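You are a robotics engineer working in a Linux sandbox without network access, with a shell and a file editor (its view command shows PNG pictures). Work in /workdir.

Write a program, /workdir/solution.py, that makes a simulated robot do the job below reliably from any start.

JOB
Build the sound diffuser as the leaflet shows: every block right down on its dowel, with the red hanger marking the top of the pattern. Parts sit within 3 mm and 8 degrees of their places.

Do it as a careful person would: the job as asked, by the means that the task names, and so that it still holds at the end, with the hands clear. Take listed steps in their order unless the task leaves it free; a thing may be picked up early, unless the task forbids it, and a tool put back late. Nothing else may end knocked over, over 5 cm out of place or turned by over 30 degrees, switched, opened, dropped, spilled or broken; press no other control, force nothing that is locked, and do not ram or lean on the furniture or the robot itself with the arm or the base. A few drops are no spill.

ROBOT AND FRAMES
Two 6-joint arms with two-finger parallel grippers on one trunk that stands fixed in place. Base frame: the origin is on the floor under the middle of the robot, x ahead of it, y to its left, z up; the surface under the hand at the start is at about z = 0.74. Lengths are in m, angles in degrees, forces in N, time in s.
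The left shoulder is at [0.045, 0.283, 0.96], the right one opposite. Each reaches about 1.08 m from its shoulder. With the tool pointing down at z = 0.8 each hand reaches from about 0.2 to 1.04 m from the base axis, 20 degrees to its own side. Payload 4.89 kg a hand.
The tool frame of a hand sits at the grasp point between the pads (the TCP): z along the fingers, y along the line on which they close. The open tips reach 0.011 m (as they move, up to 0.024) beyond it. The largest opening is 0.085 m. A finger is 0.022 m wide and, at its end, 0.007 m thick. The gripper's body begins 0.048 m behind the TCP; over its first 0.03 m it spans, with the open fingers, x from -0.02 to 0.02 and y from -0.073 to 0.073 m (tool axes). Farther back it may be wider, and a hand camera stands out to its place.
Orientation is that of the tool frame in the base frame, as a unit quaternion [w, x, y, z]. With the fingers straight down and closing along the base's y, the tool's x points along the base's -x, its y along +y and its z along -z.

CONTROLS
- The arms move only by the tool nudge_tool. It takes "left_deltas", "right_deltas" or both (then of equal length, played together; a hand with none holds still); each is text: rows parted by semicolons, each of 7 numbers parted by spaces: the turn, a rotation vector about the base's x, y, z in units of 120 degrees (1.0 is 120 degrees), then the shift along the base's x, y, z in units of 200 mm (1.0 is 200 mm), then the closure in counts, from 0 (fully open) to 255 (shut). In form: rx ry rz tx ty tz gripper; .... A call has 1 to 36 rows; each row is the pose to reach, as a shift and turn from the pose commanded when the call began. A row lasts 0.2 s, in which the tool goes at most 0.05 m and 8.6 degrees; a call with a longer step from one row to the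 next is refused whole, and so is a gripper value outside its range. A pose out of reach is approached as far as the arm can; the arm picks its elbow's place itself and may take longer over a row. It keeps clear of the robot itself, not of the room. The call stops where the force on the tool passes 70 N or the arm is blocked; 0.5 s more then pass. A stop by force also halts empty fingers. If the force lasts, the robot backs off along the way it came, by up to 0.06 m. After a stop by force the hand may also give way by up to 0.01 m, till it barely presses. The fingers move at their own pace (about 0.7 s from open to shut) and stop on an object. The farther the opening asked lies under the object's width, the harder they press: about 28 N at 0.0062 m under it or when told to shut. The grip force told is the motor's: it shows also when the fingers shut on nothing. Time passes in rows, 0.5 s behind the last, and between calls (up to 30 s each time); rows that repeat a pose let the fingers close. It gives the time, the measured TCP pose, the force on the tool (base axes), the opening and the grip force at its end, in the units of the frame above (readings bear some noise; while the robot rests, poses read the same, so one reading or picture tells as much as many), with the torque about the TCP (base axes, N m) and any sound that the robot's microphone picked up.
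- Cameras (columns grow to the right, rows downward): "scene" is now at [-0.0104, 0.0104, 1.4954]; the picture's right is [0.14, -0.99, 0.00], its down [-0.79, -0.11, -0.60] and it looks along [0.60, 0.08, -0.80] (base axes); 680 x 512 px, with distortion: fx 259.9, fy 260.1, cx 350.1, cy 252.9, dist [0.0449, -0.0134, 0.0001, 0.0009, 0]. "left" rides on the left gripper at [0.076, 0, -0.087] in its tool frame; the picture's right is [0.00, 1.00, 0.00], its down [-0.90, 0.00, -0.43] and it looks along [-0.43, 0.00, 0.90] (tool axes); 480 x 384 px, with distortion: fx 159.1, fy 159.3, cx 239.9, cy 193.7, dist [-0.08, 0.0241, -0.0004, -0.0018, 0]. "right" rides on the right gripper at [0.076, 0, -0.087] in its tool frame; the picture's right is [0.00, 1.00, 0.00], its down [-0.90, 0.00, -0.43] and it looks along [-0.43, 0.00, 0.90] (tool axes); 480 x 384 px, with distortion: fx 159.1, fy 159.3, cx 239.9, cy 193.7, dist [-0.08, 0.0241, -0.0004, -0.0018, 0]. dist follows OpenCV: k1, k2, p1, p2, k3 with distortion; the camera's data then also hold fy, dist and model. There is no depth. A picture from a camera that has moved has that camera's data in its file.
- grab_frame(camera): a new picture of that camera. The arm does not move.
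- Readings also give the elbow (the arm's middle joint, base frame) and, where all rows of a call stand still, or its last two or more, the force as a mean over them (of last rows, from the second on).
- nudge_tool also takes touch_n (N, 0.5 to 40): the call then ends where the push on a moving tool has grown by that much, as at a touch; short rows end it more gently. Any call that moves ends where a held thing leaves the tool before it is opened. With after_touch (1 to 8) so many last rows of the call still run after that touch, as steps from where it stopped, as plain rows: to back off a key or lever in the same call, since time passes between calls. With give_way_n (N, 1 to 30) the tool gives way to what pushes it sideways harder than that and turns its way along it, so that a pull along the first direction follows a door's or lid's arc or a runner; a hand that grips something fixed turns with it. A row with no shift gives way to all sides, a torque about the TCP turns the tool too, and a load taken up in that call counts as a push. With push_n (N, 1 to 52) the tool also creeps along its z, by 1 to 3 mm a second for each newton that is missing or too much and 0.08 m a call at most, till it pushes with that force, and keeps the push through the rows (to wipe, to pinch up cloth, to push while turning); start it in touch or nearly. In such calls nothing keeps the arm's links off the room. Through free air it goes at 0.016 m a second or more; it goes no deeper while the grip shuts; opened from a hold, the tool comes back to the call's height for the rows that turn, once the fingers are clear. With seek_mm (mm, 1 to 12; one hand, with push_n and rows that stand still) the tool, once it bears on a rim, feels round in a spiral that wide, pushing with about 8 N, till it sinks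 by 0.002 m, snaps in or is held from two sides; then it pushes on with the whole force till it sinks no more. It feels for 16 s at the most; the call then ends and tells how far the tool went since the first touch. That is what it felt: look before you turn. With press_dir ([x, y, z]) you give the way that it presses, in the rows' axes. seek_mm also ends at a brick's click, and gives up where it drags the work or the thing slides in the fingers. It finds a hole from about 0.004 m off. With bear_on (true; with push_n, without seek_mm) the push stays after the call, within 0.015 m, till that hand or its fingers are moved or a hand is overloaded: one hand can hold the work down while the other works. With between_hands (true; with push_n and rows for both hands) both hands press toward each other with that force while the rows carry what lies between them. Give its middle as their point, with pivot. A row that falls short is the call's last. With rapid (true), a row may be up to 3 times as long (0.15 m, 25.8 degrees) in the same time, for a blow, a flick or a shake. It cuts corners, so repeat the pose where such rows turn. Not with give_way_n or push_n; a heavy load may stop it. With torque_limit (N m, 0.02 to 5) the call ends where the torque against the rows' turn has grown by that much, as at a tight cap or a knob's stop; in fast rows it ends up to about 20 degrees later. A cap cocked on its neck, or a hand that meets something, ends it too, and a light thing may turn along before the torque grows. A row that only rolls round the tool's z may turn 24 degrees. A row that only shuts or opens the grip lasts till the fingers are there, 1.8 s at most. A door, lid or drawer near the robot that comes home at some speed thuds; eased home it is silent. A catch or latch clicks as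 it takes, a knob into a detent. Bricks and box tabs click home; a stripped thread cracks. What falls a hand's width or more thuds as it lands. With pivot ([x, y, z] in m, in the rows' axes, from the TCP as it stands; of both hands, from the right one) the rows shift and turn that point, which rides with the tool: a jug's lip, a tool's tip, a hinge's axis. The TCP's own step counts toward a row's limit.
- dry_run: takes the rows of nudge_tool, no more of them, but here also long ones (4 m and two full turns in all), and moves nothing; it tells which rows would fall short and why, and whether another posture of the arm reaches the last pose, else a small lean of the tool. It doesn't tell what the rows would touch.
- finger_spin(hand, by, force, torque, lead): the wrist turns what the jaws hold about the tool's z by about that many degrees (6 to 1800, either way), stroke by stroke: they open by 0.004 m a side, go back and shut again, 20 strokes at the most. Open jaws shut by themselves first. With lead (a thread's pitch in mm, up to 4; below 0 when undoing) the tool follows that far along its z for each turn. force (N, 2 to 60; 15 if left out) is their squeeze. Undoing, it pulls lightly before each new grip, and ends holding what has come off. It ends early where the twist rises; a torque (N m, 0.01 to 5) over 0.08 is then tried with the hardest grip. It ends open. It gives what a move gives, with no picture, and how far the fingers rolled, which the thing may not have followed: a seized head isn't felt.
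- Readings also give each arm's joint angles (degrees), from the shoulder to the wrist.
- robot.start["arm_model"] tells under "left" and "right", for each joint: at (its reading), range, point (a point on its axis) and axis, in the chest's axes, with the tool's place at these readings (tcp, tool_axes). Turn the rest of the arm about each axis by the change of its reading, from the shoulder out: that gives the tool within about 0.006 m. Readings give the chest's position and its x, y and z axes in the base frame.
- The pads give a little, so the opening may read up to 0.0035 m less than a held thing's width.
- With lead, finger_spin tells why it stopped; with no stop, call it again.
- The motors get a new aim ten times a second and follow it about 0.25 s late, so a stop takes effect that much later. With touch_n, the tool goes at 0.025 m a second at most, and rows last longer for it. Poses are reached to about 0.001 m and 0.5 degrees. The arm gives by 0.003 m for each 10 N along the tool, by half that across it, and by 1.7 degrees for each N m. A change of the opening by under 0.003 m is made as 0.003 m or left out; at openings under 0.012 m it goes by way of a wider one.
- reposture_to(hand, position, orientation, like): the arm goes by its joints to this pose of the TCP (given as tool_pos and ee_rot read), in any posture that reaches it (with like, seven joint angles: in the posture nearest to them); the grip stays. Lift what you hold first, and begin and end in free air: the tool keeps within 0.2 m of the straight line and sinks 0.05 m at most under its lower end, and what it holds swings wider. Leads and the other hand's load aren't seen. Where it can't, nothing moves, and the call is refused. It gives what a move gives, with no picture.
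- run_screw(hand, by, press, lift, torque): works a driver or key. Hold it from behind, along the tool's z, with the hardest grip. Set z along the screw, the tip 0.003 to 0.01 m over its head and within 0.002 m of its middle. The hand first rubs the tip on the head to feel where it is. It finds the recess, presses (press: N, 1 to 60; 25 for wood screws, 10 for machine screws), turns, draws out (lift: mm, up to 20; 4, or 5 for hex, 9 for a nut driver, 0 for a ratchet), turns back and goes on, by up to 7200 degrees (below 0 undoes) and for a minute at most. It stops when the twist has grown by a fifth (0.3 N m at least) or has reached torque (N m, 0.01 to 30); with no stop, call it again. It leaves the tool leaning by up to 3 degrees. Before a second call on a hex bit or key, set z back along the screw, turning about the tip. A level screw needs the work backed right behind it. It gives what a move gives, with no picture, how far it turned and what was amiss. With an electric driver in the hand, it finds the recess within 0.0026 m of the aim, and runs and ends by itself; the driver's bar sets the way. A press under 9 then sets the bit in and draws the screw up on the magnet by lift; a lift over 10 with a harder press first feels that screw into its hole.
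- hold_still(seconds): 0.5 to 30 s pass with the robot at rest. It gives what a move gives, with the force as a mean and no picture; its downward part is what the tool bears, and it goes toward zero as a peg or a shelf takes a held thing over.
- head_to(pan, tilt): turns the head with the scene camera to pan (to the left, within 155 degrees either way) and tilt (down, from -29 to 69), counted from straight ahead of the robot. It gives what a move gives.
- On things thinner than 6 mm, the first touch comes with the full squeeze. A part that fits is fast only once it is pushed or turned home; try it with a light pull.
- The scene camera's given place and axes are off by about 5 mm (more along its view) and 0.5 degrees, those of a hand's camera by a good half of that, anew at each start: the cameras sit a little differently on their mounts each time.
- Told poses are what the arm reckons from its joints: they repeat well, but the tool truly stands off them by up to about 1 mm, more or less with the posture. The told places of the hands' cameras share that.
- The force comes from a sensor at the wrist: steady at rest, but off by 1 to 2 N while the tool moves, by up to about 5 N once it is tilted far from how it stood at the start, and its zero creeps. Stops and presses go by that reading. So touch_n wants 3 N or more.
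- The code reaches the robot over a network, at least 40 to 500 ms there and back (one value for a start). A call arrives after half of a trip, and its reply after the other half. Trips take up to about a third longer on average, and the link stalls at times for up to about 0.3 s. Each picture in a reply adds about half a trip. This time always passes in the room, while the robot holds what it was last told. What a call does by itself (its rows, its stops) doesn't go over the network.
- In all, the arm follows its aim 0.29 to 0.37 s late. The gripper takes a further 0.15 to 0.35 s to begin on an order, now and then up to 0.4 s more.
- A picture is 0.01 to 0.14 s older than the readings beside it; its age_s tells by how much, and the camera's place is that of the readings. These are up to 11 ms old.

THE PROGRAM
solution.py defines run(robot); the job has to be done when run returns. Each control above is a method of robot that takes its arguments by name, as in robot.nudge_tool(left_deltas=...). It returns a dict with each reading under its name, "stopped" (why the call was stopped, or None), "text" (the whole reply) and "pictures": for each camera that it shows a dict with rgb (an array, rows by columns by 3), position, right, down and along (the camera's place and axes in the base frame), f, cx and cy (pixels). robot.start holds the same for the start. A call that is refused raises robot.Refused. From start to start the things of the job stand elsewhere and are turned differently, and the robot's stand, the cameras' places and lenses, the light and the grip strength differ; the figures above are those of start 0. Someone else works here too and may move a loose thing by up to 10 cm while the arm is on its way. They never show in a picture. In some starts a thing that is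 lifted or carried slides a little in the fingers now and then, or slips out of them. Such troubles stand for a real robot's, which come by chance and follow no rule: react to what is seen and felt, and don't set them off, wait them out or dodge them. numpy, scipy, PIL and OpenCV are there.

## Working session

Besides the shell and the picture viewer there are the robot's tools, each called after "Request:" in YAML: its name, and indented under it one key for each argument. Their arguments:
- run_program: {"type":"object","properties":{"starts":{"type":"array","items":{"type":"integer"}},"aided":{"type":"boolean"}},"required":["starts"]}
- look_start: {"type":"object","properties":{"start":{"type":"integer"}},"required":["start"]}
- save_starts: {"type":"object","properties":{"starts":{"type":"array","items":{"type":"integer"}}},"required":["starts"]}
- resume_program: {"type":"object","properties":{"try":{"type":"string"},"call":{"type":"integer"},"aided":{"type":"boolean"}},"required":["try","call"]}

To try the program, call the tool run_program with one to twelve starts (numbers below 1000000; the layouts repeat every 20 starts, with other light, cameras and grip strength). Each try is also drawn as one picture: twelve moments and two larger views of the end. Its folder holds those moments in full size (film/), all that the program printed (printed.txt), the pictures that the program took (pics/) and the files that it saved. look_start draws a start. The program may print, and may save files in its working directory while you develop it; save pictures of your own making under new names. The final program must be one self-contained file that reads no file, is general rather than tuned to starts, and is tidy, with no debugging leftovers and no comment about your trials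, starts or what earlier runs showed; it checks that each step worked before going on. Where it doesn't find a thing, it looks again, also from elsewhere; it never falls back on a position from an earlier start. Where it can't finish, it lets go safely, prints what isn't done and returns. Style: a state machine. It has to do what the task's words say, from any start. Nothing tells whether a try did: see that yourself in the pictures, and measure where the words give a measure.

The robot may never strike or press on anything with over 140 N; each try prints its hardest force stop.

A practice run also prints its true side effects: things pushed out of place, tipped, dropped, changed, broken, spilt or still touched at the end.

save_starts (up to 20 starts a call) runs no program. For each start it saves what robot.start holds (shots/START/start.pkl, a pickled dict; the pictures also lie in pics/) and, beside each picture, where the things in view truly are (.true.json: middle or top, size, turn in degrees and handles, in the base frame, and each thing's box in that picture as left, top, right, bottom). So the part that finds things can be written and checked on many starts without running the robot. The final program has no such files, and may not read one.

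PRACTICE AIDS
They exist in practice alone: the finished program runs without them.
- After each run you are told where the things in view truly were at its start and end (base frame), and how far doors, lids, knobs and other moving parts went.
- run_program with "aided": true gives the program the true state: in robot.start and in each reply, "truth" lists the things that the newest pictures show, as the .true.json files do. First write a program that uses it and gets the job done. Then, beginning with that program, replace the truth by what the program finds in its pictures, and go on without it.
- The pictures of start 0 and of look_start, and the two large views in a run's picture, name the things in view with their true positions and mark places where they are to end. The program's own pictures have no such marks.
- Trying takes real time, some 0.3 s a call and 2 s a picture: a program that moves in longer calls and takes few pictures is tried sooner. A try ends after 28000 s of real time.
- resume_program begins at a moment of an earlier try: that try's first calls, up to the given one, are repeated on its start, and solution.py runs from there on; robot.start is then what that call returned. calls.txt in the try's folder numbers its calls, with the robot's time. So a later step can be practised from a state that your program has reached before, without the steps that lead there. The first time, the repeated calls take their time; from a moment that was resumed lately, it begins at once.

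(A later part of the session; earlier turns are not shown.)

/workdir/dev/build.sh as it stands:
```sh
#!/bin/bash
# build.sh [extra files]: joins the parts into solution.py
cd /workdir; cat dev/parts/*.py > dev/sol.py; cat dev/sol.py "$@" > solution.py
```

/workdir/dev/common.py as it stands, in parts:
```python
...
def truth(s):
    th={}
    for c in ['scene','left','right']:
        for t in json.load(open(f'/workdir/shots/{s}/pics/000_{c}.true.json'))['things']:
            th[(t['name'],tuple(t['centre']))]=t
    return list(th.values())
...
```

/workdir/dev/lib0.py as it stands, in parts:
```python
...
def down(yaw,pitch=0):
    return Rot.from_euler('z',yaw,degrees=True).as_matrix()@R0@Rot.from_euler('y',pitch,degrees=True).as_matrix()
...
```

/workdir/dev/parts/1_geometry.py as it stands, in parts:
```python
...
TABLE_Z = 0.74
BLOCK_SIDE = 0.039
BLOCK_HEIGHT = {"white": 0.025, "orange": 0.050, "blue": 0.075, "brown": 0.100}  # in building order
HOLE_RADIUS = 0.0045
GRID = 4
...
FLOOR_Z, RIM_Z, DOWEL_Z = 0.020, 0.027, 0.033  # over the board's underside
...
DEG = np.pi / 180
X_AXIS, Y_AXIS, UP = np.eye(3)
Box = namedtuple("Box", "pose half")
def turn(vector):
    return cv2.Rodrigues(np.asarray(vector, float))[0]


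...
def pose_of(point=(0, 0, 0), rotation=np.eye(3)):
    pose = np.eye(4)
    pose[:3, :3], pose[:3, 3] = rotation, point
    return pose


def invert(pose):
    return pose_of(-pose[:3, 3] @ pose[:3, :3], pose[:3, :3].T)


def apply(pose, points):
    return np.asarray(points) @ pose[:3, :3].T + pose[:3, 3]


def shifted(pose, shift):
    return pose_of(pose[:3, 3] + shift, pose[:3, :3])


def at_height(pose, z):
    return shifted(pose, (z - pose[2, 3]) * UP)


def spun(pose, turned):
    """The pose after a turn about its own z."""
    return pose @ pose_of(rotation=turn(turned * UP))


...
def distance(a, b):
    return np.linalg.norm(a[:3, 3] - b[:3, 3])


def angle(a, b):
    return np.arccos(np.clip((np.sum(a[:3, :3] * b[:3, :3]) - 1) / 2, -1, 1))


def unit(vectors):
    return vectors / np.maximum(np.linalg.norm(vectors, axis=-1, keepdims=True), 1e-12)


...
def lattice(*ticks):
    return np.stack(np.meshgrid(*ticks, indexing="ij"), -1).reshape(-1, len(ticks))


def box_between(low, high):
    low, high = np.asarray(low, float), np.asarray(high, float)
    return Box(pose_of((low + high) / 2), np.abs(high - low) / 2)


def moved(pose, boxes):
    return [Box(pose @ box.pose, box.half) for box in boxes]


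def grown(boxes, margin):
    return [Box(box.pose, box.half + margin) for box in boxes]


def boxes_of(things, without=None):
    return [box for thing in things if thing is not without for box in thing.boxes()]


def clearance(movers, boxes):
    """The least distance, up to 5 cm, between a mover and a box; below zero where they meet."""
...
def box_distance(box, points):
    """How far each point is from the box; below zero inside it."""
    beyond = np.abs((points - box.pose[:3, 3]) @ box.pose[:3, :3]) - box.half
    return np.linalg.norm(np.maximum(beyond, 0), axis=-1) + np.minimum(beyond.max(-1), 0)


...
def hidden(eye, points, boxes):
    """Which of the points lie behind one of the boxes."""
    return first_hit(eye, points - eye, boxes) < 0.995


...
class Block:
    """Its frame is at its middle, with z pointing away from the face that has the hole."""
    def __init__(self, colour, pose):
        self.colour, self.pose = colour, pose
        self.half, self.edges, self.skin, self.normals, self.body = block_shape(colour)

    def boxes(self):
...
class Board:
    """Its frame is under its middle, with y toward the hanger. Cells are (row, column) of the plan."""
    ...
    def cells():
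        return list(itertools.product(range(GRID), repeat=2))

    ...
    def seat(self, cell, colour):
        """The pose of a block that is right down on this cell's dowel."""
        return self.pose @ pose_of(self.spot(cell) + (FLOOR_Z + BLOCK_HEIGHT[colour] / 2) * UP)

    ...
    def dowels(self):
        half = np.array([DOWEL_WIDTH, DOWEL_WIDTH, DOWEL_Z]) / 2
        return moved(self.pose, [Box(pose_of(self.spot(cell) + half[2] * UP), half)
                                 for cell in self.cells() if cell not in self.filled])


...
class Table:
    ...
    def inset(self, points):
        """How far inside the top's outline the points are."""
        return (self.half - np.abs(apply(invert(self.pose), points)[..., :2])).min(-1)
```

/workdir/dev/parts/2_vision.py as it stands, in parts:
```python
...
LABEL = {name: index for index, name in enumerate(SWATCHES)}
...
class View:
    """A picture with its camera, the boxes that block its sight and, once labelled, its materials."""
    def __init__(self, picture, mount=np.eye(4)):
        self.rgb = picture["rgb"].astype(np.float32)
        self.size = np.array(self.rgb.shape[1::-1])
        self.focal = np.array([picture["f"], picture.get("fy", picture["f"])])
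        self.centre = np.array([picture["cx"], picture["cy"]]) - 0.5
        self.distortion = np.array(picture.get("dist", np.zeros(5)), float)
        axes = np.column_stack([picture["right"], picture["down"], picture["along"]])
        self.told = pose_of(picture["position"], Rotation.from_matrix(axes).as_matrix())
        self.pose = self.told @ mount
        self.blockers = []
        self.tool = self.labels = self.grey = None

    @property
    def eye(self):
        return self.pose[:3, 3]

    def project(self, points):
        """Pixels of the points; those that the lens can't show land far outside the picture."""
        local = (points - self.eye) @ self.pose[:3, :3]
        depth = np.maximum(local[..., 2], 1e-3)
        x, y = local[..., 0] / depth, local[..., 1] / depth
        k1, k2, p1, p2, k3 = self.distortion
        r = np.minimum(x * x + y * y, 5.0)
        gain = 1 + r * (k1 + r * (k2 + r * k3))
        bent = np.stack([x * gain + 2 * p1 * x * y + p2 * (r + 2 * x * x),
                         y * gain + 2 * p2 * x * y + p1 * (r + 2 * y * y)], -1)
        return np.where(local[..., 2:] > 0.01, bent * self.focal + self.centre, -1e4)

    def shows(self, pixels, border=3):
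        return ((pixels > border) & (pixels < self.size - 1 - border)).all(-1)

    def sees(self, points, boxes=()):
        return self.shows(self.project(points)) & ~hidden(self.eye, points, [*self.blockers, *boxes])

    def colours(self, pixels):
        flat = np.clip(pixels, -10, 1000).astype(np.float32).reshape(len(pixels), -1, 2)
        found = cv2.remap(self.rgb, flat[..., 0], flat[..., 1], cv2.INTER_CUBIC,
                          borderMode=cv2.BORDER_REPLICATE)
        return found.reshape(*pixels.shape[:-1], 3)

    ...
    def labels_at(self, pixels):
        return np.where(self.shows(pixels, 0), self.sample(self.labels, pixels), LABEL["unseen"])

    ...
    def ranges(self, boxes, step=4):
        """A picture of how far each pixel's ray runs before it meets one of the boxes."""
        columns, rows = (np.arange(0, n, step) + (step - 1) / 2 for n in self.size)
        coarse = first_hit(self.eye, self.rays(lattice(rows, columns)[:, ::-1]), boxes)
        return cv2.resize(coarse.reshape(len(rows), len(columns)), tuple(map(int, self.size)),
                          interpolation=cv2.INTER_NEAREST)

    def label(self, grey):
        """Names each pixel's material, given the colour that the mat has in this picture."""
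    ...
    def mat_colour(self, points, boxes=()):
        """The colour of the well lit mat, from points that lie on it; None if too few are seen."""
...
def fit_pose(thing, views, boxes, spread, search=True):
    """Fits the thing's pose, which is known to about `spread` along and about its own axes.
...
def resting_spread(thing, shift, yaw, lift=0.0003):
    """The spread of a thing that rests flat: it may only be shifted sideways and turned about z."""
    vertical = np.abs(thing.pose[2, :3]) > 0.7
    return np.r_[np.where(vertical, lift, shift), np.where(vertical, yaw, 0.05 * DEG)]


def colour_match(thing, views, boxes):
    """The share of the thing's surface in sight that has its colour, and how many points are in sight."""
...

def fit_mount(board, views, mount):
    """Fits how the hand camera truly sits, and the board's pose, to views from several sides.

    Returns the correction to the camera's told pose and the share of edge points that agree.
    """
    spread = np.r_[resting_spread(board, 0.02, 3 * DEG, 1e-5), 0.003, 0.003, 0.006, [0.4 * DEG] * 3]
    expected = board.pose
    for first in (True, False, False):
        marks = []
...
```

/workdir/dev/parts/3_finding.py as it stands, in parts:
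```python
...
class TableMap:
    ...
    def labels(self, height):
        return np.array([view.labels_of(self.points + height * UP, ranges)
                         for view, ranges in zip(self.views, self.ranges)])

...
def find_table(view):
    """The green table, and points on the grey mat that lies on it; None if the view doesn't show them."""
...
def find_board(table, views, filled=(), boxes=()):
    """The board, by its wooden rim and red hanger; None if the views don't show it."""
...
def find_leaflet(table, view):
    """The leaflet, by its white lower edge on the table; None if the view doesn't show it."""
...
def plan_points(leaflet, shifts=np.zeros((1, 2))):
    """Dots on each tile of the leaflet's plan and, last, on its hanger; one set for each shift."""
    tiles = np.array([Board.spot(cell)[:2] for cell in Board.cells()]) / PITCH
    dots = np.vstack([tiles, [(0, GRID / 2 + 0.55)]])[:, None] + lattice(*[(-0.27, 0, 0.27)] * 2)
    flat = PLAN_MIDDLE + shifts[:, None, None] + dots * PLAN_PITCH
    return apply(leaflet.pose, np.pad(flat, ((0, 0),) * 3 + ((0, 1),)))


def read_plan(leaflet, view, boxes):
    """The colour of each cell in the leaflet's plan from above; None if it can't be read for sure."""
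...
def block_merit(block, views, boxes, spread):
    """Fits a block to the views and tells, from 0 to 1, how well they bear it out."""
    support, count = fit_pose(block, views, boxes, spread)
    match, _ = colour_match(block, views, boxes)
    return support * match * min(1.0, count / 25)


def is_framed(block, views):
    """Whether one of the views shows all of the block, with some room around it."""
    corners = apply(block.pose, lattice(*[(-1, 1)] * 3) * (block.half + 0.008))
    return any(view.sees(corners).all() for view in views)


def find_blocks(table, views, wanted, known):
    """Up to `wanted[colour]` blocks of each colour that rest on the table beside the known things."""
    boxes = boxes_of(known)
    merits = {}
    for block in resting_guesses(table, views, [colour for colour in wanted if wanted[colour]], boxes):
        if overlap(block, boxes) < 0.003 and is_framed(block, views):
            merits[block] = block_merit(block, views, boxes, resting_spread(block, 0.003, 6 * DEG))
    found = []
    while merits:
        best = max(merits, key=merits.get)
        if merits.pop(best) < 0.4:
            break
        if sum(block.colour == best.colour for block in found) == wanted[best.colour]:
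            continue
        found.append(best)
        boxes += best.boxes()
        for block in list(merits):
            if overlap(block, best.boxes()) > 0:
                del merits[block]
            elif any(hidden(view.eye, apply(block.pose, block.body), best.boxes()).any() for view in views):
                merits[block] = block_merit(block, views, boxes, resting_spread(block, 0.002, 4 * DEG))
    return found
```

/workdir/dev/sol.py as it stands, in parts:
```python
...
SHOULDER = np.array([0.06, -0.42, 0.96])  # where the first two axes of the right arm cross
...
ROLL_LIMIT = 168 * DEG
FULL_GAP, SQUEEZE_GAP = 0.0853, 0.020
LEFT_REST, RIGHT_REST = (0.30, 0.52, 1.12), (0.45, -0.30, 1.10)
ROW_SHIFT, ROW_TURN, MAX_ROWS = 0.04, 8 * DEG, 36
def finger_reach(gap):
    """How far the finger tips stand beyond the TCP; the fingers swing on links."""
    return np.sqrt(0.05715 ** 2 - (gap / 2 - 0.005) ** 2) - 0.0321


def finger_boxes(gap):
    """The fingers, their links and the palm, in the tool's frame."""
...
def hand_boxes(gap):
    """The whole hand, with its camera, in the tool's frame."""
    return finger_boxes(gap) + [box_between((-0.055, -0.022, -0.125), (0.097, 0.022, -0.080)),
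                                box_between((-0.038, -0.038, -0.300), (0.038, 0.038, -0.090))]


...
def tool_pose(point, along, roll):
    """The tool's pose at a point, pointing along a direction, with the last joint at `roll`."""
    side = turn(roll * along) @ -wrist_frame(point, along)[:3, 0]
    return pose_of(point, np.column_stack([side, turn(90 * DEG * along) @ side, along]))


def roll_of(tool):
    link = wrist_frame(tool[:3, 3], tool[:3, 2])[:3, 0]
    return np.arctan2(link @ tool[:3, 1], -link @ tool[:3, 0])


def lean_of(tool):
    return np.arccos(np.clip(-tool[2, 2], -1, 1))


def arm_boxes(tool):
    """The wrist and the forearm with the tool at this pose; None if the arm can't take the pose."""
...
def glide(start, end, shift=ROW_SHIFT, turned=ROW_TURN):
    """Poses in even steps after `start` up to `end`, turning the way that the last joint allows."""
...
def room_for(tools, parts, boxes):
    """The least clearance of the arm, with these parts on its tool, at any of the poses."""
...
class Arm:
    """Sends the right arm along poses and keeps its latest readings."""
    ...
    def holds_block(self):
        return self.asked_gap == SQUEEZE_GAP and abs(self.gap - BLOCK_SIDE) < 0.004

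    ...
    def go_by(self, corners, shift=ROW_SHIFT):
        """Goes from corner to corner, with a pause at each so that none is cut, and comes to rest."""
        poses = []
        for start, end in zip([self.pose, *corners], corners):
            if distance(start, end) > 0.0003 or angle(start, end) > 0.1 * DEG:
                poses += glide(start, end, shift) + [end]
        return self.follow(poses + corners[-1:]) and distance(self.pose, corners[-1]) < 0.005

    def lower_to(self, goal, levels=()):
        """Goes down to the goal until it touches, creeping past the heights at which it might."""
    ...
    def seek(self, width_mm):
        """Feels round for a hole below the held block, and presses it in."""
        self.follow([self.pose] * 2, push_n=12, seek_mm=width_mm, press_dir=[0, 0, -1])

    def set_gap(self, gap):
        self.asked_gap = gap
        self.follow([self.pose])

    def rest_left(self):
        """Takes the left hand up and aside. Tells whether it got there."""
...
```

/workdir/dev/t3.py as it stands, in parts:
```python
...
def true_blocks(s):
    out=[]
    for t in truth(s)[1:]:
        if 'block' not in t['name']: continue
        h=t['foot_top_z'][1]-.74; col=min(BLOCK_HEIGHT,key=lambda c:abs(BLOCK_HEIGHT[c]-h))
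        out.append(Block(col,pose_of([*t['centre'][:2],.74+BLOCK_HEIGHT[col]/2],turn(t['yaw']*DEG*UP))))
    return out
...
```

```bash
cd /workdir; python3 - <<'EOF'
p='dev/parts/1_geometry.py'; s=open(p).read()
s=s.replace('''        self.colour, self.pose = colour, pose
        self.half, self.edges''','''        self.colour, self.pose = colour, pose
        self.hole_known = False
        self.half, self.edges''')
open(p,'w').write(s)
p='dev/parts/2_vision.py'; s=open(p).read()
s=s.replace('''        self.tool = self.labels = self.grey = None
''','''        self.labels = self.grey = None
''')
s=s.replace('''    def project(self, points):
        """Pixels''','''    def moved_by(self, motion):
        """The view that this camera would have after a motion, with its old picture."""
        view = copy(self)
        view.pose, view.blockers = motion @ self.pose, moved(motion, self.blockers)
        return view

    def project(self, points):
        """Pixels''')
s=s.replace('''def fit_mount(board''','''def shows_hole(block, end, view, boxes):
    """Whether the block's upper (1) or lower (-1) end has the hole; None if the view can't tell."""
    circle = np.array([turn(k * 45 * DEG * UP)[0] for k in range(8)])
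    middles = end * block.half[2] * UP + lattice(*[(-0.002, 0, 0.002)] * 2, [0])
    points = apply(block.pose, middles[:, None, None] + np.multiply.outer([0.4 * HOLE_RADIUS, 0.011], circle))
    sight = view.eye - points.mean((0, 1, 2))
    facing = end * block.pose[:3, 2] @ unit(sight)
    if facing < 0.4 or facing / np.linalg.norm(sight) < 2.2 or not view.sees(points.reshape(-1, 3), boxes).all():
        return None
    light = view.colours(view.project(points)).sum(-1)
    darkness = (light[:, 0].mean(1) / np.maximum(np.percentile(light[:, 1], 25, axis=1), 1)).min()
    return bool(darkness < 0.7) if abs(darkness - 0.7) > 0.05 else None


def fit_mount(board''')
open(p,'w').write(s)
EOF
cat > dev/parts/5_planning.py <<'EOF'
# ---------------------------------------------------------------------------------------- planning

TRANSIT_ROOM, CLOSE_ROOM = 0.013, 0.0025
CEILING_Z = TABLE_Z + FLOOR_Z + max(BLOCK_HEIGHT.values())  # no block stands higher
OPEN_GAPS, RELEASE_GAP = (0.064, 0.055, 0.048), 0.050
BITE = 0.008  # from the finger tips to the middle of where they hold
SEAT_LEAN, TABLE_LEAN = 31 * DEG, 61 * DEG

# A block, its pose in the tool's frame, the opening to take it with, and its cell (None: the table).
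Job = namedtuple("Job", "block grip gap cell")


class World:
    """What the robot knows of the work place."""

    def __init__(self):
        self.table = self.mat = self.leaflet = self.board = self.plan = None
        self.board_found = False
        self.loose = []
        self.held = None
        self.written_off = Counter()

    def missing(self):
        """How many blocks of each colour are not accounted for."""
        blocks = [*self.board.blocks(), *self.loose, *filter(None, [self.held])]
        return (Counter(dict.fromkeys(BLOCK_HEIGHT, GRID)) - Counter(block.colour for block in blocks)
                - self.written_off)

    def is_known(self):
        return self.board_found and not self.missing()

    def things(self):
        return [self.leaflet, *([self.board] if self.board_found else []), *self.loose]

    def open_cells(self, colour):
        return [cell for cell in Board.cells() if self.plan[cell] == colour and cell not in self.board.filled]

    def ceiling(self):
        return moved(self.table.pose, [box_between((*-self.table.half, 0), (*self.table.half, CEILING_Z - TABLE_Z))])

    def obstacles(self, without=None):
        left_hand = box_between(np.add(LEFT_REST, (-0.15, -0.08, -0.03)), np.add(LEFT_REST, (0.08, 0.2, 0.4)))
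        boxes = [left_hand, *self.table.boxes(), *grown(self.leaflet.boxes(), 0.008), *self.board.boxes(),
                 *self.board.dowels(), *boxes_of(self.loose, without)]
        return boxes if self.is_known() else boxes + self.ceiling()


def route(start, goal, parts, boxes):
    """The corners of the lowest clear way: up, across and down; None if there is none."""
    if room_for([goal], parts, boxes) < TRANSIT_ROOM:
        return None
    inward = (start[:3, 3] + goal[:3, 3] + (*RIGHT_REST[:2], 0)) / 3 * (1, 1, 0)
    detour = tool_pose(inward, -UP, (roll_of(start) + roll_of(goal)) / 2)
    for by_way_of in ([], [detour]):
        for z in np.arange(min(start[2, 3], goal[2, 3]), 1.15, 0.01):
            corners = [at_height(pose, max(z, pose[2, 3])) for pose in (start, *by_way_of, goal)] + [goal]
            if room_for(corners, parts, boxes) >= TRANSIT_ROOM and all(
                    room_for(glide(a, b, 0.015), parts, boxes) >= TRANSIT_ROOM for a, b in zip(corners, corners[1:])):
                return corners
    return None


def hover_over(tool, parts, boxes):
    """The lowest pose straight over this one from which the hand may travel; None if there is none."""
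    for rise in np.arange(0.01, 0.25, 0.003):
        if room_for([shifted(tool, rise * UP)], parts, boxes) > TRANSIT_ROOM + 0.001:
            return shifted(tool, rise * UP)
    return None


def shaft_over(tool, rise):
    """Poses on the vertical way down to this one."""
    return [shifted(tool, height * UP) for height in np.linspace(0, rise, 2 + int(rise / 0.025))]


@lru_cache(maxsize=None)
def grips(colour):
    """The ways to hold a block by two opposite sides, each as the block's pose in the tool's frame."""
    top = BLOCK_HEIGHT[colour] / 2
    depth = min(0.020, top + 0.0005)
    found = []
    for quarter, tilt in itertools.product(range(4), np.arange(-180, 180, 7.5) * DEG):
        rotation = turn(quarter * 90 * DEG * UP) @ turn((np.pi + tilt) * Y_AXIS)
        sag = BITE * abs(np.cos(tilt)) + 0.011 * abs(np.sin(tilt))
        from_end = np.sign(np.cos(tilt)) * (top - depth + sag) * UP
        from_side = -np.sign(np.sin(tilt)) * 0.003 * turn(quarter * 90 * DEG * UP) @ -X_AXIS
        bites = [from_end] * (abs(np.cos(tilt)) > 0.6) + [from_side + from_end / 3] * (abs(np.sin(tilt)) > 0.45)
        for bite in bites:
            found.append(invert(pose_of(bite - (finger_reach(BLOCK_SIDE) - BITE) * rotation[:, 2], rotation)))
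    return found


def opening_for(world, block, grip):
    """The best opening with which the hand gets down to this grip, and the room that it then has."""
    tool, boxes = block.pose @ invert(grip), world.obstacles(without=block)
    shaft = shaft_over(tool, CEILING_Z + 0.05 - tool[2, 3] + block.height() / 2)
    best = None, CLOSE_ROOM
    if room_for(shaft, hand_boxes(BLOCK_SIDE), boxes) < CLOSE_ROOM:
        return best
    for gap in OPEN_GAPS:
        room = min(room_for(shaft, hand_boxes(gap), boxes + block.boxes()), 0.01)
        if room > best[1]:
            best = gap, room
    return best


def placement(world, block, grip, goals, lean_limit, near):
    """The best pose of the tool that puts a block, held like this, at one of the goals; or None."""
    boxes, parts = world.obstacles(without=block), hand_boxes(BLOCK_SIDE) + finger_boxes(RELEASE_GAP)
    tools = [tool for tool in (goal @ invert(grip) for goal in goals) if lean_of(tool) < lean_limit]
    for tool in sorted(tools, key=lambda tool: distance(tool, near) + 0.05 * abs(roll_of(tool) - roll_of(near))):
        if room_for(shaft_over(tool, CEILING_Z + 0.02 - TABLE_Z), parts, boxes) > 0.001:
            return tool
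    return None


def seat_goals(board, cell, colour):
    return [spun(board.seat(cell, colour), quarter * 90 * DEG) for quarter in range(4)]


def table_goals(world, block, upright):
    """Poses for a block, standing or lying, at the roomiest spots of the table within easy reach."""
    spots = apply(world.table.pose, lattice(*[np.arange(-half, half, 0.02) for half in world.table.half], [0]))
    room = np.min([box_distance(box, spots + 0.015 * UP) for box in boxes_of(world.things(), block)], 0)
    room = np.minimum(np.minimum(room, world.table.inset(spots) - 0.03), 0.12)
    merit = room - 0.5 * np.maximum(np.linalg.norm((spots - SHOULDER)[:, :2], axis=1) - 0.78, 0)
    merit -= 0.05 * np.linalg.norm(spots - block.pose[:3, 3], axis=1)
    postures = [np.eye(3)] if upright else [turn(sign * 90 * DEG * axis) for axis in (X_AXIS, Y_AXIS) for sign in (-1, 1)]
    height, goals = (BLOCK_HEIGHT[block.colour] if upright else BLOCK_SIDE), []
    for _ in range(2):
        spot = spots[merit.argmax()]
        merit[np.linalg.norm(spots - spot, axis=1) < 0.06] = -1
        for yaw, posture in itertools.product(np.arange(0, 360, 30) * DEG, postures):
            goal = pose_of(spot + height / 2 * UP, turn(yaw * UP) @ posture)
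            if clearance([Box(goal, block.half)], boxes_of(world.things(), block)) > 0.012:
                goals.append(goal)
    return goals


def best_job(world, blocks, cell, goals_for, lean_limit):
    """The easiest way to take one of the blocks to one of its goals; None if there is no way."""
    options = []
    for block in blocks:
        goals = goals_for(block)
        verticals = np.array([goal[2, :3] for goal in goals]).reshape(-1, 3)
        for grip in grips(block.colour):
            tool = block.pose @ invert(grip)
            leans = np.array([lean_of(tool), np.arccos(np.clip(np.max(-verticals @ grip[2, :3], initial=-1), -1, 1))])
            if leans[0] < TABLE_LEAN and leans[1] < lean_limit and abs(tool[2, 1]) < 0.75:
                options.append((np.hypot(*leans) + 0.02 * abs(roll_of(tool)), block, grip, tool, goals))
    best, least = None, np.inf
    for cost, block, grip, tool, goals in sorted(options, key=lambda option: option[0]):
        if cost >= least:
            break
        gap, room = opening_for(world, block, grip)
        cost += 25 * (0.01 - room)
        if gap and cost < least and placement(world, block, grip, goals, lean_limit, tool) is not None:
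            best, least = Job(block, grip, gap, cell), cost
    return best


def next_job(world, colour):
    """Seats a block of this colour if it can; else puts one, or what is in its way, in the open."""
    def stand(block):
        return table_goals(world, block, upright=True)

    def lay(block):
        return table_goals(world, block, upright=False)

    blocks = [block for block in world.loose if block.colour == colour]
    strays = [block for block in world.loose if clearance(block.boxes(), world.board.boxes()) < 0.002]
    job = None
    for cell in [] if strays else world.open_cells(colour):
        goals = seat_goals(world.board, cell, colour)
        job = job or best_job(world, filter(Block.is_upright, blocks), cell, lambda _: goals, SEAT_LEAN)
    blocks = strays or blocks
    hindrances = [other for other in world.loose if other not in blocks
                  and min(distance(other.pose, block.pose) for block in blocks) < 0.11]
    for group, goals_for in ((blocks, stand), (blocks, lay), (hindrances, stand)):
        job = job or best_job(world, group, None, goals_for, TABLE_LEAN)
    return job


def viewpoints(world, view, tool, points, normals, weights, near, random):
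    """Poses of the tool from which its camera shows most of the points well, best first.

    `view` was taken with the tool at `tool`; a point is shown in full from within `near`, face on.
    """
    def merit(pose, boxes):
        other = view.moved_by(pose @ invert(tool))
        sight, pixels = other.eye - points, other.project(points)
        quality = np.clip((sight * normals).sum(1) * near / (sight ** 2).sum(1), 0, 1)
        free = other.shows(pixels, 30) & (other.labels_at(pixels) != LABEL["unseen"])
        return (weights * quality)[free & ~hidden(other.eye, points, boxes)].sum() * (1 - 0.1 * lean_of(pose))

    poses = []
    for target in random.choice(points, 700, p=weights / weights.sum()):
        point = np.r_[target[:2] + random.normal(0, 0.13, 2), random.uniform(CEILING_Z + 0.04, 1.1)]
        pose = tool_pose(point, unit(np.r_[random.normal(0, 0.3, 2), -1]), random.uniform(-0.9, 0.9) * ROLL_LIMIT)
        if arm_boxes(pose):
            poses.append(pose)
    poses = sorted(poses, key=lambda pose: -merit(pose, []))[:80]
    return sorted(poses, key=lambda pose: -merit(pose, boxes_of(world.things())))


EOF
cat > dev/parts/6_machine.py <<'EOF'
# ------------------------------------------------------------------------------- the state machine

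class State(Enum):
    FIND_SCENE = auto()
    CALIBRATE = auto()
    READ_LEAFLET = auto()
    SURVEY = auto()
    CHOOSE = auto()
    APPROACH = auto()
    GRASP = auto()
    CARRY = auto()
    INSERT = auto()
    SET_DOWN = auto()
    RELEASE = auto()
    INSPECT = auto()
    FINISH = auto()
    DONE = auto()


class Stuck(Exception):
    """The job can't be carried on."""


class Builder:
    """Has a method for each state, which does that step, checks it and returns the next state."""

    def __init__(self, robot):
        self.robot, self.arm, self.world = robot, Arm(robot), World()
        self.mount = np.eye(4)
        self.random = np.random.default_rng(0)
        self.attempts = Counter()
        self.view = self.view_tool = self.job = self.grip = None
        self.trouble = None

    def run(self):
        state = State.FIND_SCENE
        while state is not State.DONE:
            try:
                state = getattr(self, state.name.lower())()
            except (Stuck, self.robot.Refused) as trouble:
                self.trouble = self.trouble or trouble
                state = State.DONE if state is State.FINISH else State.FINISH
        self.report()

    # ------------------------------------------------------------------------------ shared steps

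    def count(self, what, limit):
        """Counts an attempt at something, and gives up after too many."""
        self.attempts[what] += 1
        if self.attempts[what] > limit:
            raise Stuck(f"could not {what}")

    def parts(self):
        """The hand and what it holds, in the tool's frame."""
        if self.world.held:
            return hand_boxes(BLOCK_SIDE) + [Box(self.grip, self.world.held.half)]
        return hand_boxes(max(self.arm.gap, self.arm.asked_gap))

    def obstacles(self):
        """What to keep clear of on the way; an empty hand stays over wherever a block may be put."""
        return self.world.obstacles() + ([] if self.world.held else self.world.ceiling())

    def travel(self, goal):
        """Goes to the goal by a clear way. Tells whether it got there."""
        corners = None if goal is None else route(self.arm.pose, goal, self.parts(), self.obstacles())
        arrived = bool(corners) and self.arm.go_by(corners, 0.025 if self.world.held else ROW_SHIFT)
        return self.still_holds() and arrived

    def rise(self):
        return self.travel(hover_over(self.arm.pose, self.parts(), self.obstacles()))

    def still_holds(self):
        """Checks that a held block hasn't left the fingers; if it has, it counts as missing."""
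        if self.world.held and not self.arm.holds_block():
            print(f"The {self.world.held.colour} block has slipped out of the fingers.")
            self.world.held = None
            self.arm.set_gap(OPEN_GAPS[0])
            return False
        return True

    def picture(self):
        """A labelled view from the hand's camera."""
        view = View(self.robot.grab_frame(camera="right")["pictures"]["right"], self.mount)
        view.blockers = moved(self.arm.pose, finger_boxes(self.arm.gap))
        load = moved(self.arm.pose, [Box(self.grip, self.world.held.half)]) if self.world.held else []
        grey = view.mat_colour(self.world.mat, boxes_of(self.world.things()) + load)
        if grey is None:
            grey = self.view.grey if self.view else np.median(view.rgb, (0, 1))
        view.label(grey)
        self.view, self.view_tool = view, self.arm.pose
        return view

    def look(self, focus=None):
        """Takes a picture, forgets things that aren't where they were, and refits those near the focus."""
        view, world = self.picture(), self.world
        if world.held:
            self.check_grip(view)
            view.blockers += world.held.boxes()
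            view.labels[np.isfinite(view.ranges(world.held.boxes()))] = LABEL["unseen"]
        for block in list(world.loose):
            boxes = boxes_of(world.things(), block)
            if focus is not None and distance(block.pose, focus) < 0.13:
                trial = copy(block)
                if block_merit(trial, [view], boxes, spread_of(block, 0.002, 3 * DEG)) > 0.5:
                    block.pose = trial.pose
                    settle_hole(block, view, boxes)
            match, count = colour_match(block, [view], boxes)
            if count >= 12 and match < 0.3:
                world.loose.remove(block)
        if world.board_found:
            match, count = colour_match(world.board, [view], self.board_screens())
            world.board_found = count < 50 or match > 0.25
        return view

    def board_screens(self):
        return boxes_of([*self.world.loose, *self.world.board.blocks()])

    def check_grip(self, view):
        """Fits how the block sits in the fingers. Tells whether the view bears that out."""
        block, fits = self.world.held, []
        for shift, turned in ((0.0004, 0.15 * DEG), (0.006, 8 * DEG)):
            block.pose = self.arm.pose @ self.grip
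            across = np.abs(self.grip[1, :3]) > 0.7
            spread = np.r_[np.where(across, 0.0003, shift), np.where(across, turned, 0.15 * DEG)]
            fits.append((fit_pose(block, [view], [], spread)[0], block.pose))
        support, block.pose = fits[1] if fits[1][0] > fits[0][0] + 0.12 else fits[0]
        self.grip = between_pads(invert(self.arm.pose) @ block.pose)
        return support > 0.4

    def look_for(self, points, normals, weights, near):
        """Goes to where the camera shows the points best, and looks; None if it can't get there."""
        poses = viewpoints(self.world, self.view, self.view_tool, points, normals, weights, near, self.random)
        for pose in poses[:40]:
            if self.travel(pose):
                return self.look()
        return None

    def fit_board(self, view):
        """Refits the board to a view from close by. Tells whether it is there, and where it was."""
        board, before = self.world.board, self.world.board.pose
        support, count = fit_pose(board, [view], self.board_screens(), resting_spread(board, 0.002, 0.7 * DEG, 0.0006))
        self.world.board_found = support > 0.5 and count > 25
        return self.world.board_found and distance(board.pose, before) < 0.006

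    # ------------------------------------------------------------------------------------ states

    def find_scene(self):
        """Takes the hands out of the head camera's way and finds the table, the board and the leaflet."""
        world, arm = self.world, self.arm
        self.count("find the table, the board and the leaflet", 6)
        aside = tool_pose(np.array(RIGHT_REST), -UP, 0)
        if not (arm.rest_left() and arm.go_by([at_height(arm.pose, max(arm.pose[2, 3], aside[2, 3])), aside])):
            return State.FIND_SCENE
        view = View(self.robot.grab_frame(camera="scene")["pictures"]["scene"])
        found = find_table(view)
        if found:
            world.table, world.mat = found
            world.board, world.leaflet = find_board(world.table, [view]), find_leaflet(world.table, view)
            if world.board and world.leaflet:
                world.board_found = True
                return State.CALIBRATE
        self.robot.head_to(pan=self.random.uniform(-25, 25), tilt=self.random.uniform(35, 60))
        return State.FIND_SCENE

    def calibrate(self):
        """Looks at the board from several sides to learn how the hand's camera truly sits."""
        world, views = self.world, []
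        self.count("calibrate the hand's camera on the board", 4)
        for roll, height in ((0, 0.17), (-100, 0.05), (0, 0.05), (100, 0.05)):
            point = np.r_[world.board.pose[:2, 3], CEILING_Z + height]
            for retreat in (0, 0.05, 0.1):
                if self.travel(tool_pose(point + retreat * unit(SHOULDER - point), -UP, roll * DEG)):
                    views.append(self.picture())
                    break
        board = find_board(world.table, views) if len(views) > 2 else None
        mount, support = fit_mount(board, views, self.mount) if board else (None, 0)
        if support < 0.7:
            return State.FIND_SCENE
        self.mount, world.board = mount, board
        fit_pose(world.leaflet, views, [], [0.012, 0.012, 0.012, DEG, DEG, 1.5 * DEG])
        return State.SURVEY

    def survey(self):
        """Looks at the table from wherever shows most of what is unseen, until everything is found."""
        world, views = self.world, []
        self.count("keep track of the parts", 40)
        points = apply(world.table.pose, lattice(*[np.arange(0.05 - half, half - 0.04, 0.03)
                                                   for half in world.table.half], [0.04]))
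        weights = 1.0 * (box_distance(world.leaflet.boxes()[0], points) > 0.02)
        for _ in range(10):
            view = self.look_for(points, UP, weights, 0.45)
            if view is None:
                continue
            views = [*views[-3:], view]
            weights = weights * np.where(view.sees(points, boxes_of(world.things())), 0.1, 1)
            if not world.board_found:
                board = find_board(world.table, views, world.board.filled, boxes_of(world.loose))
                world.board, world.board_found = board or world.board, bool(board)
            if world.board_found:
                world.loose += find_blocks(world.table, views, world.missing(), world.things())
            if world.is_known():
                break
        if not world.board_found:
            raise Stuck("could not find the board")
        world.written_off += world.missing()
        return State.CARRY if world.held else State.CHOOSE if world.plan else State.READ_LEAFLET

    def read_leaflet(self):
        """Reads from the leaflet's plan which colour goes on which dowel."""
        world = self.world
        self.count("read the leaflet", 8)
        points = plan_points(world.leaflet, lattice(*[(-0.015, 0.015)] * 2))[:, :, 4].reshape(-1, 3)
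        view = self.look_for(points, world.leaflet.pose[:3, 2], np.ones(len(points)), 0.2)
        if view:
            fit_pose(world.leaflet, [view], boxes_of(world.loose), [0.004, 0.004, 0.004, *[0.5 * DEG] * 3])
            world.plan = read_plan(world.leaflet, view, boxes_of(world.loose))
        return State.CHOOSE if world.plan else State.READ_LEAFLET

    def choose(self):
        """Plans the next move of a block, keeping to the leaflet's order of colours."""
        world = self.world
        if not world.is_known():
            return State.SURVEY
        colour = next((colour for colour in BLOCK_HEIGHT if any(block.colour == colour for block in world.loose)), None)
        if colour is None:
            return State.INSPECT
        self.count(f"set the {colour} blocks", 30)
        self.job = next_job(world, colour)
        if self.job is None:
            self.count(f"get a grip on a {colour} block", 3)
            world.loose = [block for block in world.loose if block.colour != colour]
            return State.SURVEY
        return State.APPROACH

    def approach(self):
        """Goes over the block, and looks whether it is still there and can be taken as planned."""
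        block, grip, gap, _ = self.job
        self.arm.asked_gap, expected = gap, block.pose
        if not self.travel(hover_over(block.pose @ invert(grip), self.parts(), self.obstacles())):
            return State.CHOOSE
        self.look(focus=block.pose)
        if (not self.world.is_known() or distance(block.pose, expected) > 0.01
                or angle(block.pose, expected) > 15 * DEG):
            return State.CHOOSE
        self.arm.asked_gap = opening_for(self.world, block, grip)[0] or FULL_GAP
        return State.CHOOSE if self.arm.asked_gap == FULL_GAP else State.GRASP

    def grasp(self):
        """Goes down round the block, shuts the fingers on it and fits how it sits in them."""
        world, arm, (block, grip, _, _) = self.world, self.arm, self.job
        opening = arm.asked_gap
        if arm.lower_to(block.pose @ invert(grip)):
            arm.set_gap(SQUEEZE_GAP)
        if arm.holds_block():
            view = self.picture()
            boxes = boxes_of(world.things(), block)
            if block_merit(block, [view], boxes, spread_of(block, 0.002, 2 * DEG)) > 0.25:
                world.loose.remove(block)
                world.held, self.grip = block, between_pads(invert(arm.pose) @ block.pose)
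                return State.CARRY
        arm.set_gap(opening)
        world.loose.remove(block)
        return State.SURVEY

    def carry(self):
        """Takes the block over its dowel, and looks there at the board and at the block."""
        world, cell, block = self.world, self.job.cell, self.world.held
        if block is None or not world.is_known():
            return State.SURVEY
        self.count(f"carry a block to cell {cell}", 12 if cell else 60)
        tool = cell and placement(world, block, self.grip, seat_goals(world.board, cell, block.colour), SEAT_LEAN, self.arm.pose)
        if tool is None:
            return State.SET_DOWN
        if not self.travel(hover_over(tool, self.parts(), self.obstacles())):
            return State.CARRY
        view = self.look()
        if not self.fit_board(view) or distance(self.target(), tool) > 0.006:
            return State.CARRY
        return State.INSERT

    def target(self):
        """The pose of the tool, nearest to its present one, at which the held block is seated."""
        goals = seat_goals(self.world.board, self.job.cell, self.world.held.colour)
        return min((goal @ invert(self.grip) for goal in goals), key=lambda tool: angle(tool, self.arm.pose))

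    def insert(self):
        """Lowers the block between its neighbours onto the dowel, until it is right down."""
        world, arm, cell = self.world, self.arm, self.job.cell
        tool = self.target()
        ledges = [0, DOWEL_Z - FLOOR_Z] + [BLOCK_HEIGHT[colour] for other, colour in world.board.filled.items()
                                           if np.abs(np.subtract(other, cell)).max() == 1]
        arm.lower_to(shifted(tool, -0.005 * UP), tool[2, 3] + np.array(ledges))
        if self.still_holds() and arm.pose[2, 3] > tool[2, 3] + 0.003:
            arm.seek(3)
        if not self.still_holds():
            return State.SURVEY
        if arm.pose[2, 3] < tool[2, 3] + 0.003:
            return State.RELEASE
        self.rise()
        return State.CARRY

    def set_down(self):
        """Puts the block on a free spot of the table, standing if it can."""
        world, arm, block = self.world, self.arm, self.world.held
        self.count("set a block down", 40)
        self.job = self.job._replace(cell=None)
        for upright in (True, False):
            tool = placement(world, block, self.grip, table_goals(world, block, upright), TABLE_LEAN, arm.pose)
            if tool is not None:
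                break
        else:
            raise Stuck("found no place to set a block down")
        grip = self.grip
        if not self.travel(hover_over(tool, self.parts(), self.obstacles())):
            return State.CARRY
        self.look()
        goal, tool = tool @ grip, tool @ grip @ invert(self.grip)
        if not world.is_known() or angle(tool, arm.pose) > 5 * DEG:
            return State.CARRY
        arm.lower_to(shifted(tool, -0.008 * UP), [tool[2, 3]])
        if not self.still_holds() or arm.pose[2, 3] > tool[2, 3] + 0.008:
            return State.SURVEY
        block.pose = goal
        return State.RELEASE

    def release(self):
        """Lets go, rises and looks whether the block has stayed where it was put."""
        world, cell, block = self.world, self.job.cell, self.world.held
        self.arm.set_gap(RELEASE_GAP)
        world.held = None
        if cell:
            world.board.filled[cell] = block.colour
        else:
            world.loose.append(block)
        self.rise()
        view = self.look(focus=None if cell else block.pose)
        if cell and self.fit_board(view):
            offset = seat_offset(world.board, cell, [view])
            print(f"{block.colour} block on dowel {cell}: {1000 * offset:.1f} mm from its place")
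        return State.CHOOSE

    def inspect(self):
        return State.FINISH

    def finish(self):
        """Lets go of anything held where it can't fall, and takes the hand clear."""
        if self.world.board_found:
            self.rise()
            self.travel(tool_pose(np.array(RIGHT_REST), -UP, 0))
        return State.DONE

    def report(self):
        world = self.world
        if self.trouble:
            print(f"Stopped: {self.trouble}.")
        undone = [cell for cell in Board.cells() if not world.board or cell not in world.board.filled]
        print(f"Not done: no block on the dowels {undone}." if undone else "Done: all blocks are on their dowels.")


def run(robot):
    Builder(robot).run()
EOF
python3 - <<'EOF'
p='/workdir/dev/parts/3_finding.py'; s=open(p).read()
s=s.replace('''def is_framed(''','''def spread_of(block, shift, turned):
    """The spread of a block: one that rests flat on the table keeps its height and its posture."""
    flat = np.abs(block.pose[2, :3]).max() > np.cos(2 * DEG)
    if flat and abs(block.pose[2, 3] - block.height() / 2 - TABLE_Z) < 0.003:
        return resting_spread(block, shift, turned)
    return np.repeat([shift, turned], 3)


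def settle_hole(block, view, boxes):
    """Turns the block's frame over if the view shows that the hole is at its other end."""
    for end in (1, -1):
        seen = shows_hole(block, end, view, boxes)
        if seen is not None:
            block.hole_known = True
            if seen == (end == 1):
                block.pose = block.pose @ pose_of(rotation=turn(np.pi * X_AXIS))
            return


def between_pads(grip):
    """The nearest pose in the tool's frame at which a block lies flat between the pads."""
    across = grip[:3, np.abs(grip[1, :3]).argmax()]
    across = across * np.sign(across[1])
    return pose_of(grip[:3, 3] * (1, 0, 1), turn(np.cross(across, Y_AXIS)) @ grip[:3, :3])


def seat_offset(board, cell, views):
    """How far from its seat the views show the block of this cell; infinite if they don't show it."""
    colour = board.filled[cell]
    block, rest = Block(colour, board.seat(cell, colour)), copy(board)
    rest.filled = {other: name for other, name in board.filled.items() if other != cell}
    merit = block_merit(block, views, rest.boxes(), [0.001, 0.001, 0.005, 0.5 * DEG, 0.5 * DEG, 2 * DEG])
    return distance(block.pose, board.seat(cell, colour)) if merit > 0.25 else np.inf


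def is_framed(''')
s=s.replace("resting_spread(block, 0.003, 6 * DEG)","spread_of(block, 0.003, 6 * DEG)").replace("resting_spread(block, 0.002, 4 * DEG)","spread_of(block, 0.002, 4 * DEG)")
open(p,'w').write(s)
EOF
cat > dev/rec.py <<'EOF'


# ---- development only: records replies and states
import pickle, time, traceback, io, contextlib
class _Rec:
    def __init__(s, robot):
        s._r = robot; s.Refused = robot.Refused; s.start = robot.start; s.log = []
        s._keep('start', {}, robot.start)
    def _keep(s, name, kw, rep):
        r = {k: v for k, v in rep.items() if k not in ('pictures', 'text')}
        r['pictures'] = {c: {**p, 'rgb': cv2.imencode('.png', p['rgb'])[1]} for c, p in (rep.get('pictures') or {}).items()}
        s.log.append(('call', name, kw, r))
    def __getattr__(s, name):
        def f(**kw):
            rep = getattr(s._r, name)(**kw); s._keep(name, kw, rep); return rep
        return f
def _snap(b):
    w = b.world
    return dict(board=w.board and (w.board.pose.copy(), dict(w.board.filled), w.board_found), loose=[(x.colour, x.pose.copy()) for x in w.loose],
                held=w.held and w.held.colour, grip=b.grip, tool=b.arm.pose, cell=b.job and b.job.cell, mount=b.mount, clock=b.arm.reply['clock'])
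def run(robot):
    rec = _Rec(robot); b = Builder(rec); t0 = time.time()
    def wrap(st):
        f = getattr(b, st.name.lower())
        def g():
            c = time.process_time(); r = f(); rec.log.append(('state', st.name, r.name, dict(_snap(b), cpu=time.process_time() - c, rt=time.time() - t0))); return r
        setattr(b, st.name.lower(), g)
    for st in State:
        if st is not State.DONE: wrap(st)
    out = io.StringIO()
    try:
        with contextlib.redirect_stdout(out): b.run()
    except Exception:
        print(traceback.format_exc()[-900:])
    finally:
        open('out.txt', 'w').write(out.getvalue()); pickle.dump(rec.log, open('log.pkl', 'wb'))
    print('\n'.join(l for l in out.getvalue().splitlines() if 'mm from' not in l)[-500:], 'real %.0fs' % (time.time() - t0), 'calls', sum(x[0] == 'call' for x in rec.log))
EOF
dev/build.sh dev/rec.py
cat > dev/t6.py <<'EOF'
from t3 import *
for s in range(20):
    v=View(load(s)['pictures']['scene']); w=World(); w.table,w.mat=find_table(v); w.leaflet=find_leaflet(w.table,v)
    th=truth(s)[0]; w.board=Board(pose_of([*(np.array(th['centre'])-turn(th['yaw']*DEG*UP)@[0,.014,0])[:2],.74],turn(th['yaw']*DEG*UP))); w.board_found=True
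    w.loose=true_blocks(s)
    ex=find_blocks(w.table,[v],w.missing(),w.things()); w.loose+=ex; w.written_off=w.missing()
    P='blue white brown orange brown orange white blue white blue orange brown orange brown blue white'.split(); w.plan=dict(zip(Board.cells(),P))
    out=[]; t0=time.time(); cur=tool_pose(np.array(RIGHT_REST),-UP,0)
    for it in range(30):
        col=next((c for c in BLOCK_HEIGHT if any(b.colour==c for b in w.loose)),None)
        if not col: break
        j=next_job(w,col)
        if not j: out.append('STUCK '+col+str([b.pose[:2,3].round(3) for b in w.loose if b.colour==col])); break
        t=j.block.pose@invert(j.grip); h=hover_over(t,hand_boxes(j.gap),w.obstacles()+w.ceiling()); r=h is not None and route(cur,h,hand_boxes(j.gap),w.obstacles()+w.ceiling())
        w.loose.remove(j.block); w.held=j.block; parts=hand_boxes(.039)+[Box(j.grip,j.block.half)]
        p=placement(w,j.block,j.grip,seat_goals(w.board,j.cell,col) if j.cell else table_goals(w,j.block,True),TABLE_LEAN,t)
        h2=hover_over(p,parts,w.obstacles()); r2=h2 is not None and route(t,h2,parts,w.obstacles()); w.held=None; cur=p
        if j.cell: w.board.filled[j.cell]=col
        else: j.block.pose=p@j.grip; w.loose.append(j.block)
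        out.append(j.block.colour[:2]+('' if j.cell else '>T')+('%d'%round(lean_of(t)/DEG) if lean_of(t)>.05 else '')+('' if j.gap==.064 else 'g%d'%(j.gap*1e3))+('' if r else '!R1')+('' if r2 else '!R2')+('v' if r and len(r)>3 else '')+('V' if r2 and len(r2)>3 else ''))
    print(s,len(ex),dict(w.written_off),'%.1fs'%(time.time()-t0),' '.join(out))
EOF
cd dev; python3 t6.py
```

```text
Traceback (most recent call last):
  File "/workdir/dev/t6.py", line 12, in <module>
    j=next_job(w,col)
  File "/workdir/dev/sol.py", line 1213, in next_job
    job = job or best_job(world, filter(Block.is_upright, blocks), cell, lambda _: goals, SEAT_LEAN)
                 ~~~~~~~~^^^^^^^^^^^^^^^^^^^^^^^^^^^^^^^^^^^^^^^^^^^^^^^^^^^^^^^^^^^^^^^^^^^^^^^^^^^
  File "/workdir/dev/sol.py", line 1184, in best_job
    for grip in grips(block.colour):
                ~~~~~^^^^^^^^^^^^^^
  File "/workdir/dev/sol.py", line 1125, in grips
    bites = [from_end] * (abs(np.cos(tilt)) > 0.6) + [from_side + from_end / 3] * (abs(np.sin(tilt)) > 0.45)
            ~~~~~~~~~~~^~~~~~~~~~~~~~~~~~~~~~~~~~~
TypeError: can't multiply sequence by non-int of type 'numpy.bool'
```

```bash
cd /workdir; python3 - <<'EOF'
p='/workdir/dev/parts/5_planning.py'; s=open(p).read()
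i=s.index('        from_end = np.sign'); j=s.index('    return found\n\n\ndef opening_for')
s=s[:i]+'''        near_end = np.sign(np.cos(tilt)) * (top - depth + sag) * UP
        for bite, suits in ((near_end / 3, abs(np.sin(tilt)) > 0.45), (near_end, abs(np.cos(tilt)) > 0.75)):
            if suits:
                found.append(invert(pose_of(bite - (finger_reach(BLOCK_SIDE) - BITE) * rotation[:, 2], rotation)))
'''+s[j:]
open(p,'w').write(s)
EOF
dev/build.sh dev/rec.py; cd dev; time python3 t6.py
```

```text
0 1 {} 1.9s wh wh wh wh or or or or bl bl blg55 bl8 br br br br22!R2
1 1 {} 2.0s wh wh wh wh or or or or bl bl bl bl br br br br23
2 1 {} 1.7s wh wh wh wh or or or or bl bl bl bl br br br8 br8
3 1 {} 2.0s wh wh wh wh8 or8 or or or bl bl bl bl8 br7 br8 br15 br30
4 1 {} 2.4s wh wh wh wh or or or15g55 br>T or bl bl bl bl br br br br30
5 1 {} 2.0s wh wh wh whg55 or or or or bl bl bl bl br br br8 br23V
6 1 {} 1.9s wh wh wh wh or or or or bl bl bl bl br br br STUCK brown[array([ 0.958, -0.008])]
7 1 {} 1.9s wh wh wh wh or or or or bl bl bl bl br br br8 br15
8 1 {} 2.0s wh wh wh wh or or or or bl bl bl23 bl23 br br br STUCK brown[array([ 1.027, -0.04 ])]
9 1 {} 1.7s wh wh wh wh or or or or8 bl bl bl bl br br br STUCK brown[array([ 0.97, -0.06])]
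10 1 {} 2.2s wh wh wh wh or or or or>T38g55 or bl bl bl bl br br br br
11 1 {} 1.8s wh wh wh wh or or or or bl bl bl bl br br br br15!R2
12 1 {} 1.9s wh wh wh wh or or or or bl bl bl bl8 br br br br
13 0 {'brown': 1} 1.8s wh wh wh wh or or or or bl bl bl bl8 br br br
14 1 {} 1.9s wh wh wh wh or or or or bl bl bl bl br br br br
15 1 {} 1.9s wh wh wh wh or or or or8 bl bl bl bl7g55 br br br br
16 1 {} 2.0s wh wh wh wh or or org55 org48 bl bl bl bl br br br br
17 1 {} 1.9s wh wh wh wh or or or or7 bl bl blg55 bl15 br br br br
18 1 {} 1.8s wh wh wh wh or or or or bl bl bl bl br br br br
19 1 {} 2.1s wh wh wh whg55 or or or or15 bl bl bl bl br br br br>T45 br
real	1m6.492s
user	1m7.580s
sys	0m2.188s
```

Request:
run_program:
  starts: [12]
  aided: true

```text
start 12: the program ran to its end; ended at 581 s after 221 calls; force stops 0; side effects: none; picture: runs/008_start12/film.png
truly, at the start (base frame, m): diffuser board middle [0.587, 0.022, 0.756], turned -43.0 degrees; diffuser block middle [0.369, 0.05, 0.752], turned -67.0 degrees; diffuser block middle [0.602, -0.178, 0.752], turned -2.0 degrees; diffuser block middle [0.477, -0.144, 0.752], turned -85.0 degrees; diffuser block middle [0.265, 0.053, 0.752], turned 121.0 degrees; diffuser block middle [0.559, -0.237, 0.765], turned -24.0 degrees; diffuser block middle [0.357, 0.138, 0.765], turned 63.0 degrees; diffuser block middle [0.701, -0.184, 0.765], turned 126.0 degrees; diffuser block middle [0.438, 0.157, 0.765], turned -18.0 degrees; diffuser block middle [0.429, -0.061, 0.777], turned 151.0 degrees; diffuser block middle [0.687, -0.085, 0.777], turned -29.0 degrees; diffuser block middle [0.792, -0.227, 0.777], turned 99.0 degrees; diffuser block middle [0.499, 0.315, 0.777], turned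 -18.0 degrees; diffuser block middle [0.481, 0.11, 0.79], turned -45.0 degrees; diffuser block middle [0.537, 0.233, 0.79], turned -124.0 degrees; diffuser block middle [0.779, -0.038, 0.79], turned -14.0 degrees
truly, at the end (base frame, m): diffuser board middle [0.576, 0.014, 0.756], turned -42.0 degrees; diffuser block middle [0.595, 0.006, 0.772], turned -42.0 degrees; diffuser block middle [0.571, -0.08, 0.772], turned 49.0 degrees; diffuser block middle [0.509, 0.03, 0.772], turned -43.0 degrees; diffuser block middle [0.592, 0.062, 0.772], turned 138.0 degrees; diffuser block middle [0.568, -0.024, 0.785], turned -42.0 degrees; diffuser block middle [0.652, 0.008, 0.785], turned 48.0 degrees; diffuser block middle [0.565, 0.033, 0.785], turned 139.0 degrees; diffuser block middle [0.482, 0.0, 0.785], turned -43.0 degrees; diffuser block middle [0.563, 0.089, 0.797], turned 138.0 degrees; diffuser block middle [0.625, -0.021, 0.797], turned -42.0 degrees; diffuser block middle [0.538, 0.003, 0.797], turned 137.0 degrees; diffuser block middle [0.541, -0.054, 0.797], turned -43.0 degrees; diffuser block middle [0.622, 0.035, 0.81], turned -42.0 degrees; diffuser block middle [0.535, 0.059, 0.81], turned -133.0 degrees; diffuser block middle [0.598, -0.051, 0.81], turned -42.0 degrees
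Done: all blocks are on their dowels. real 533s calls 222
```

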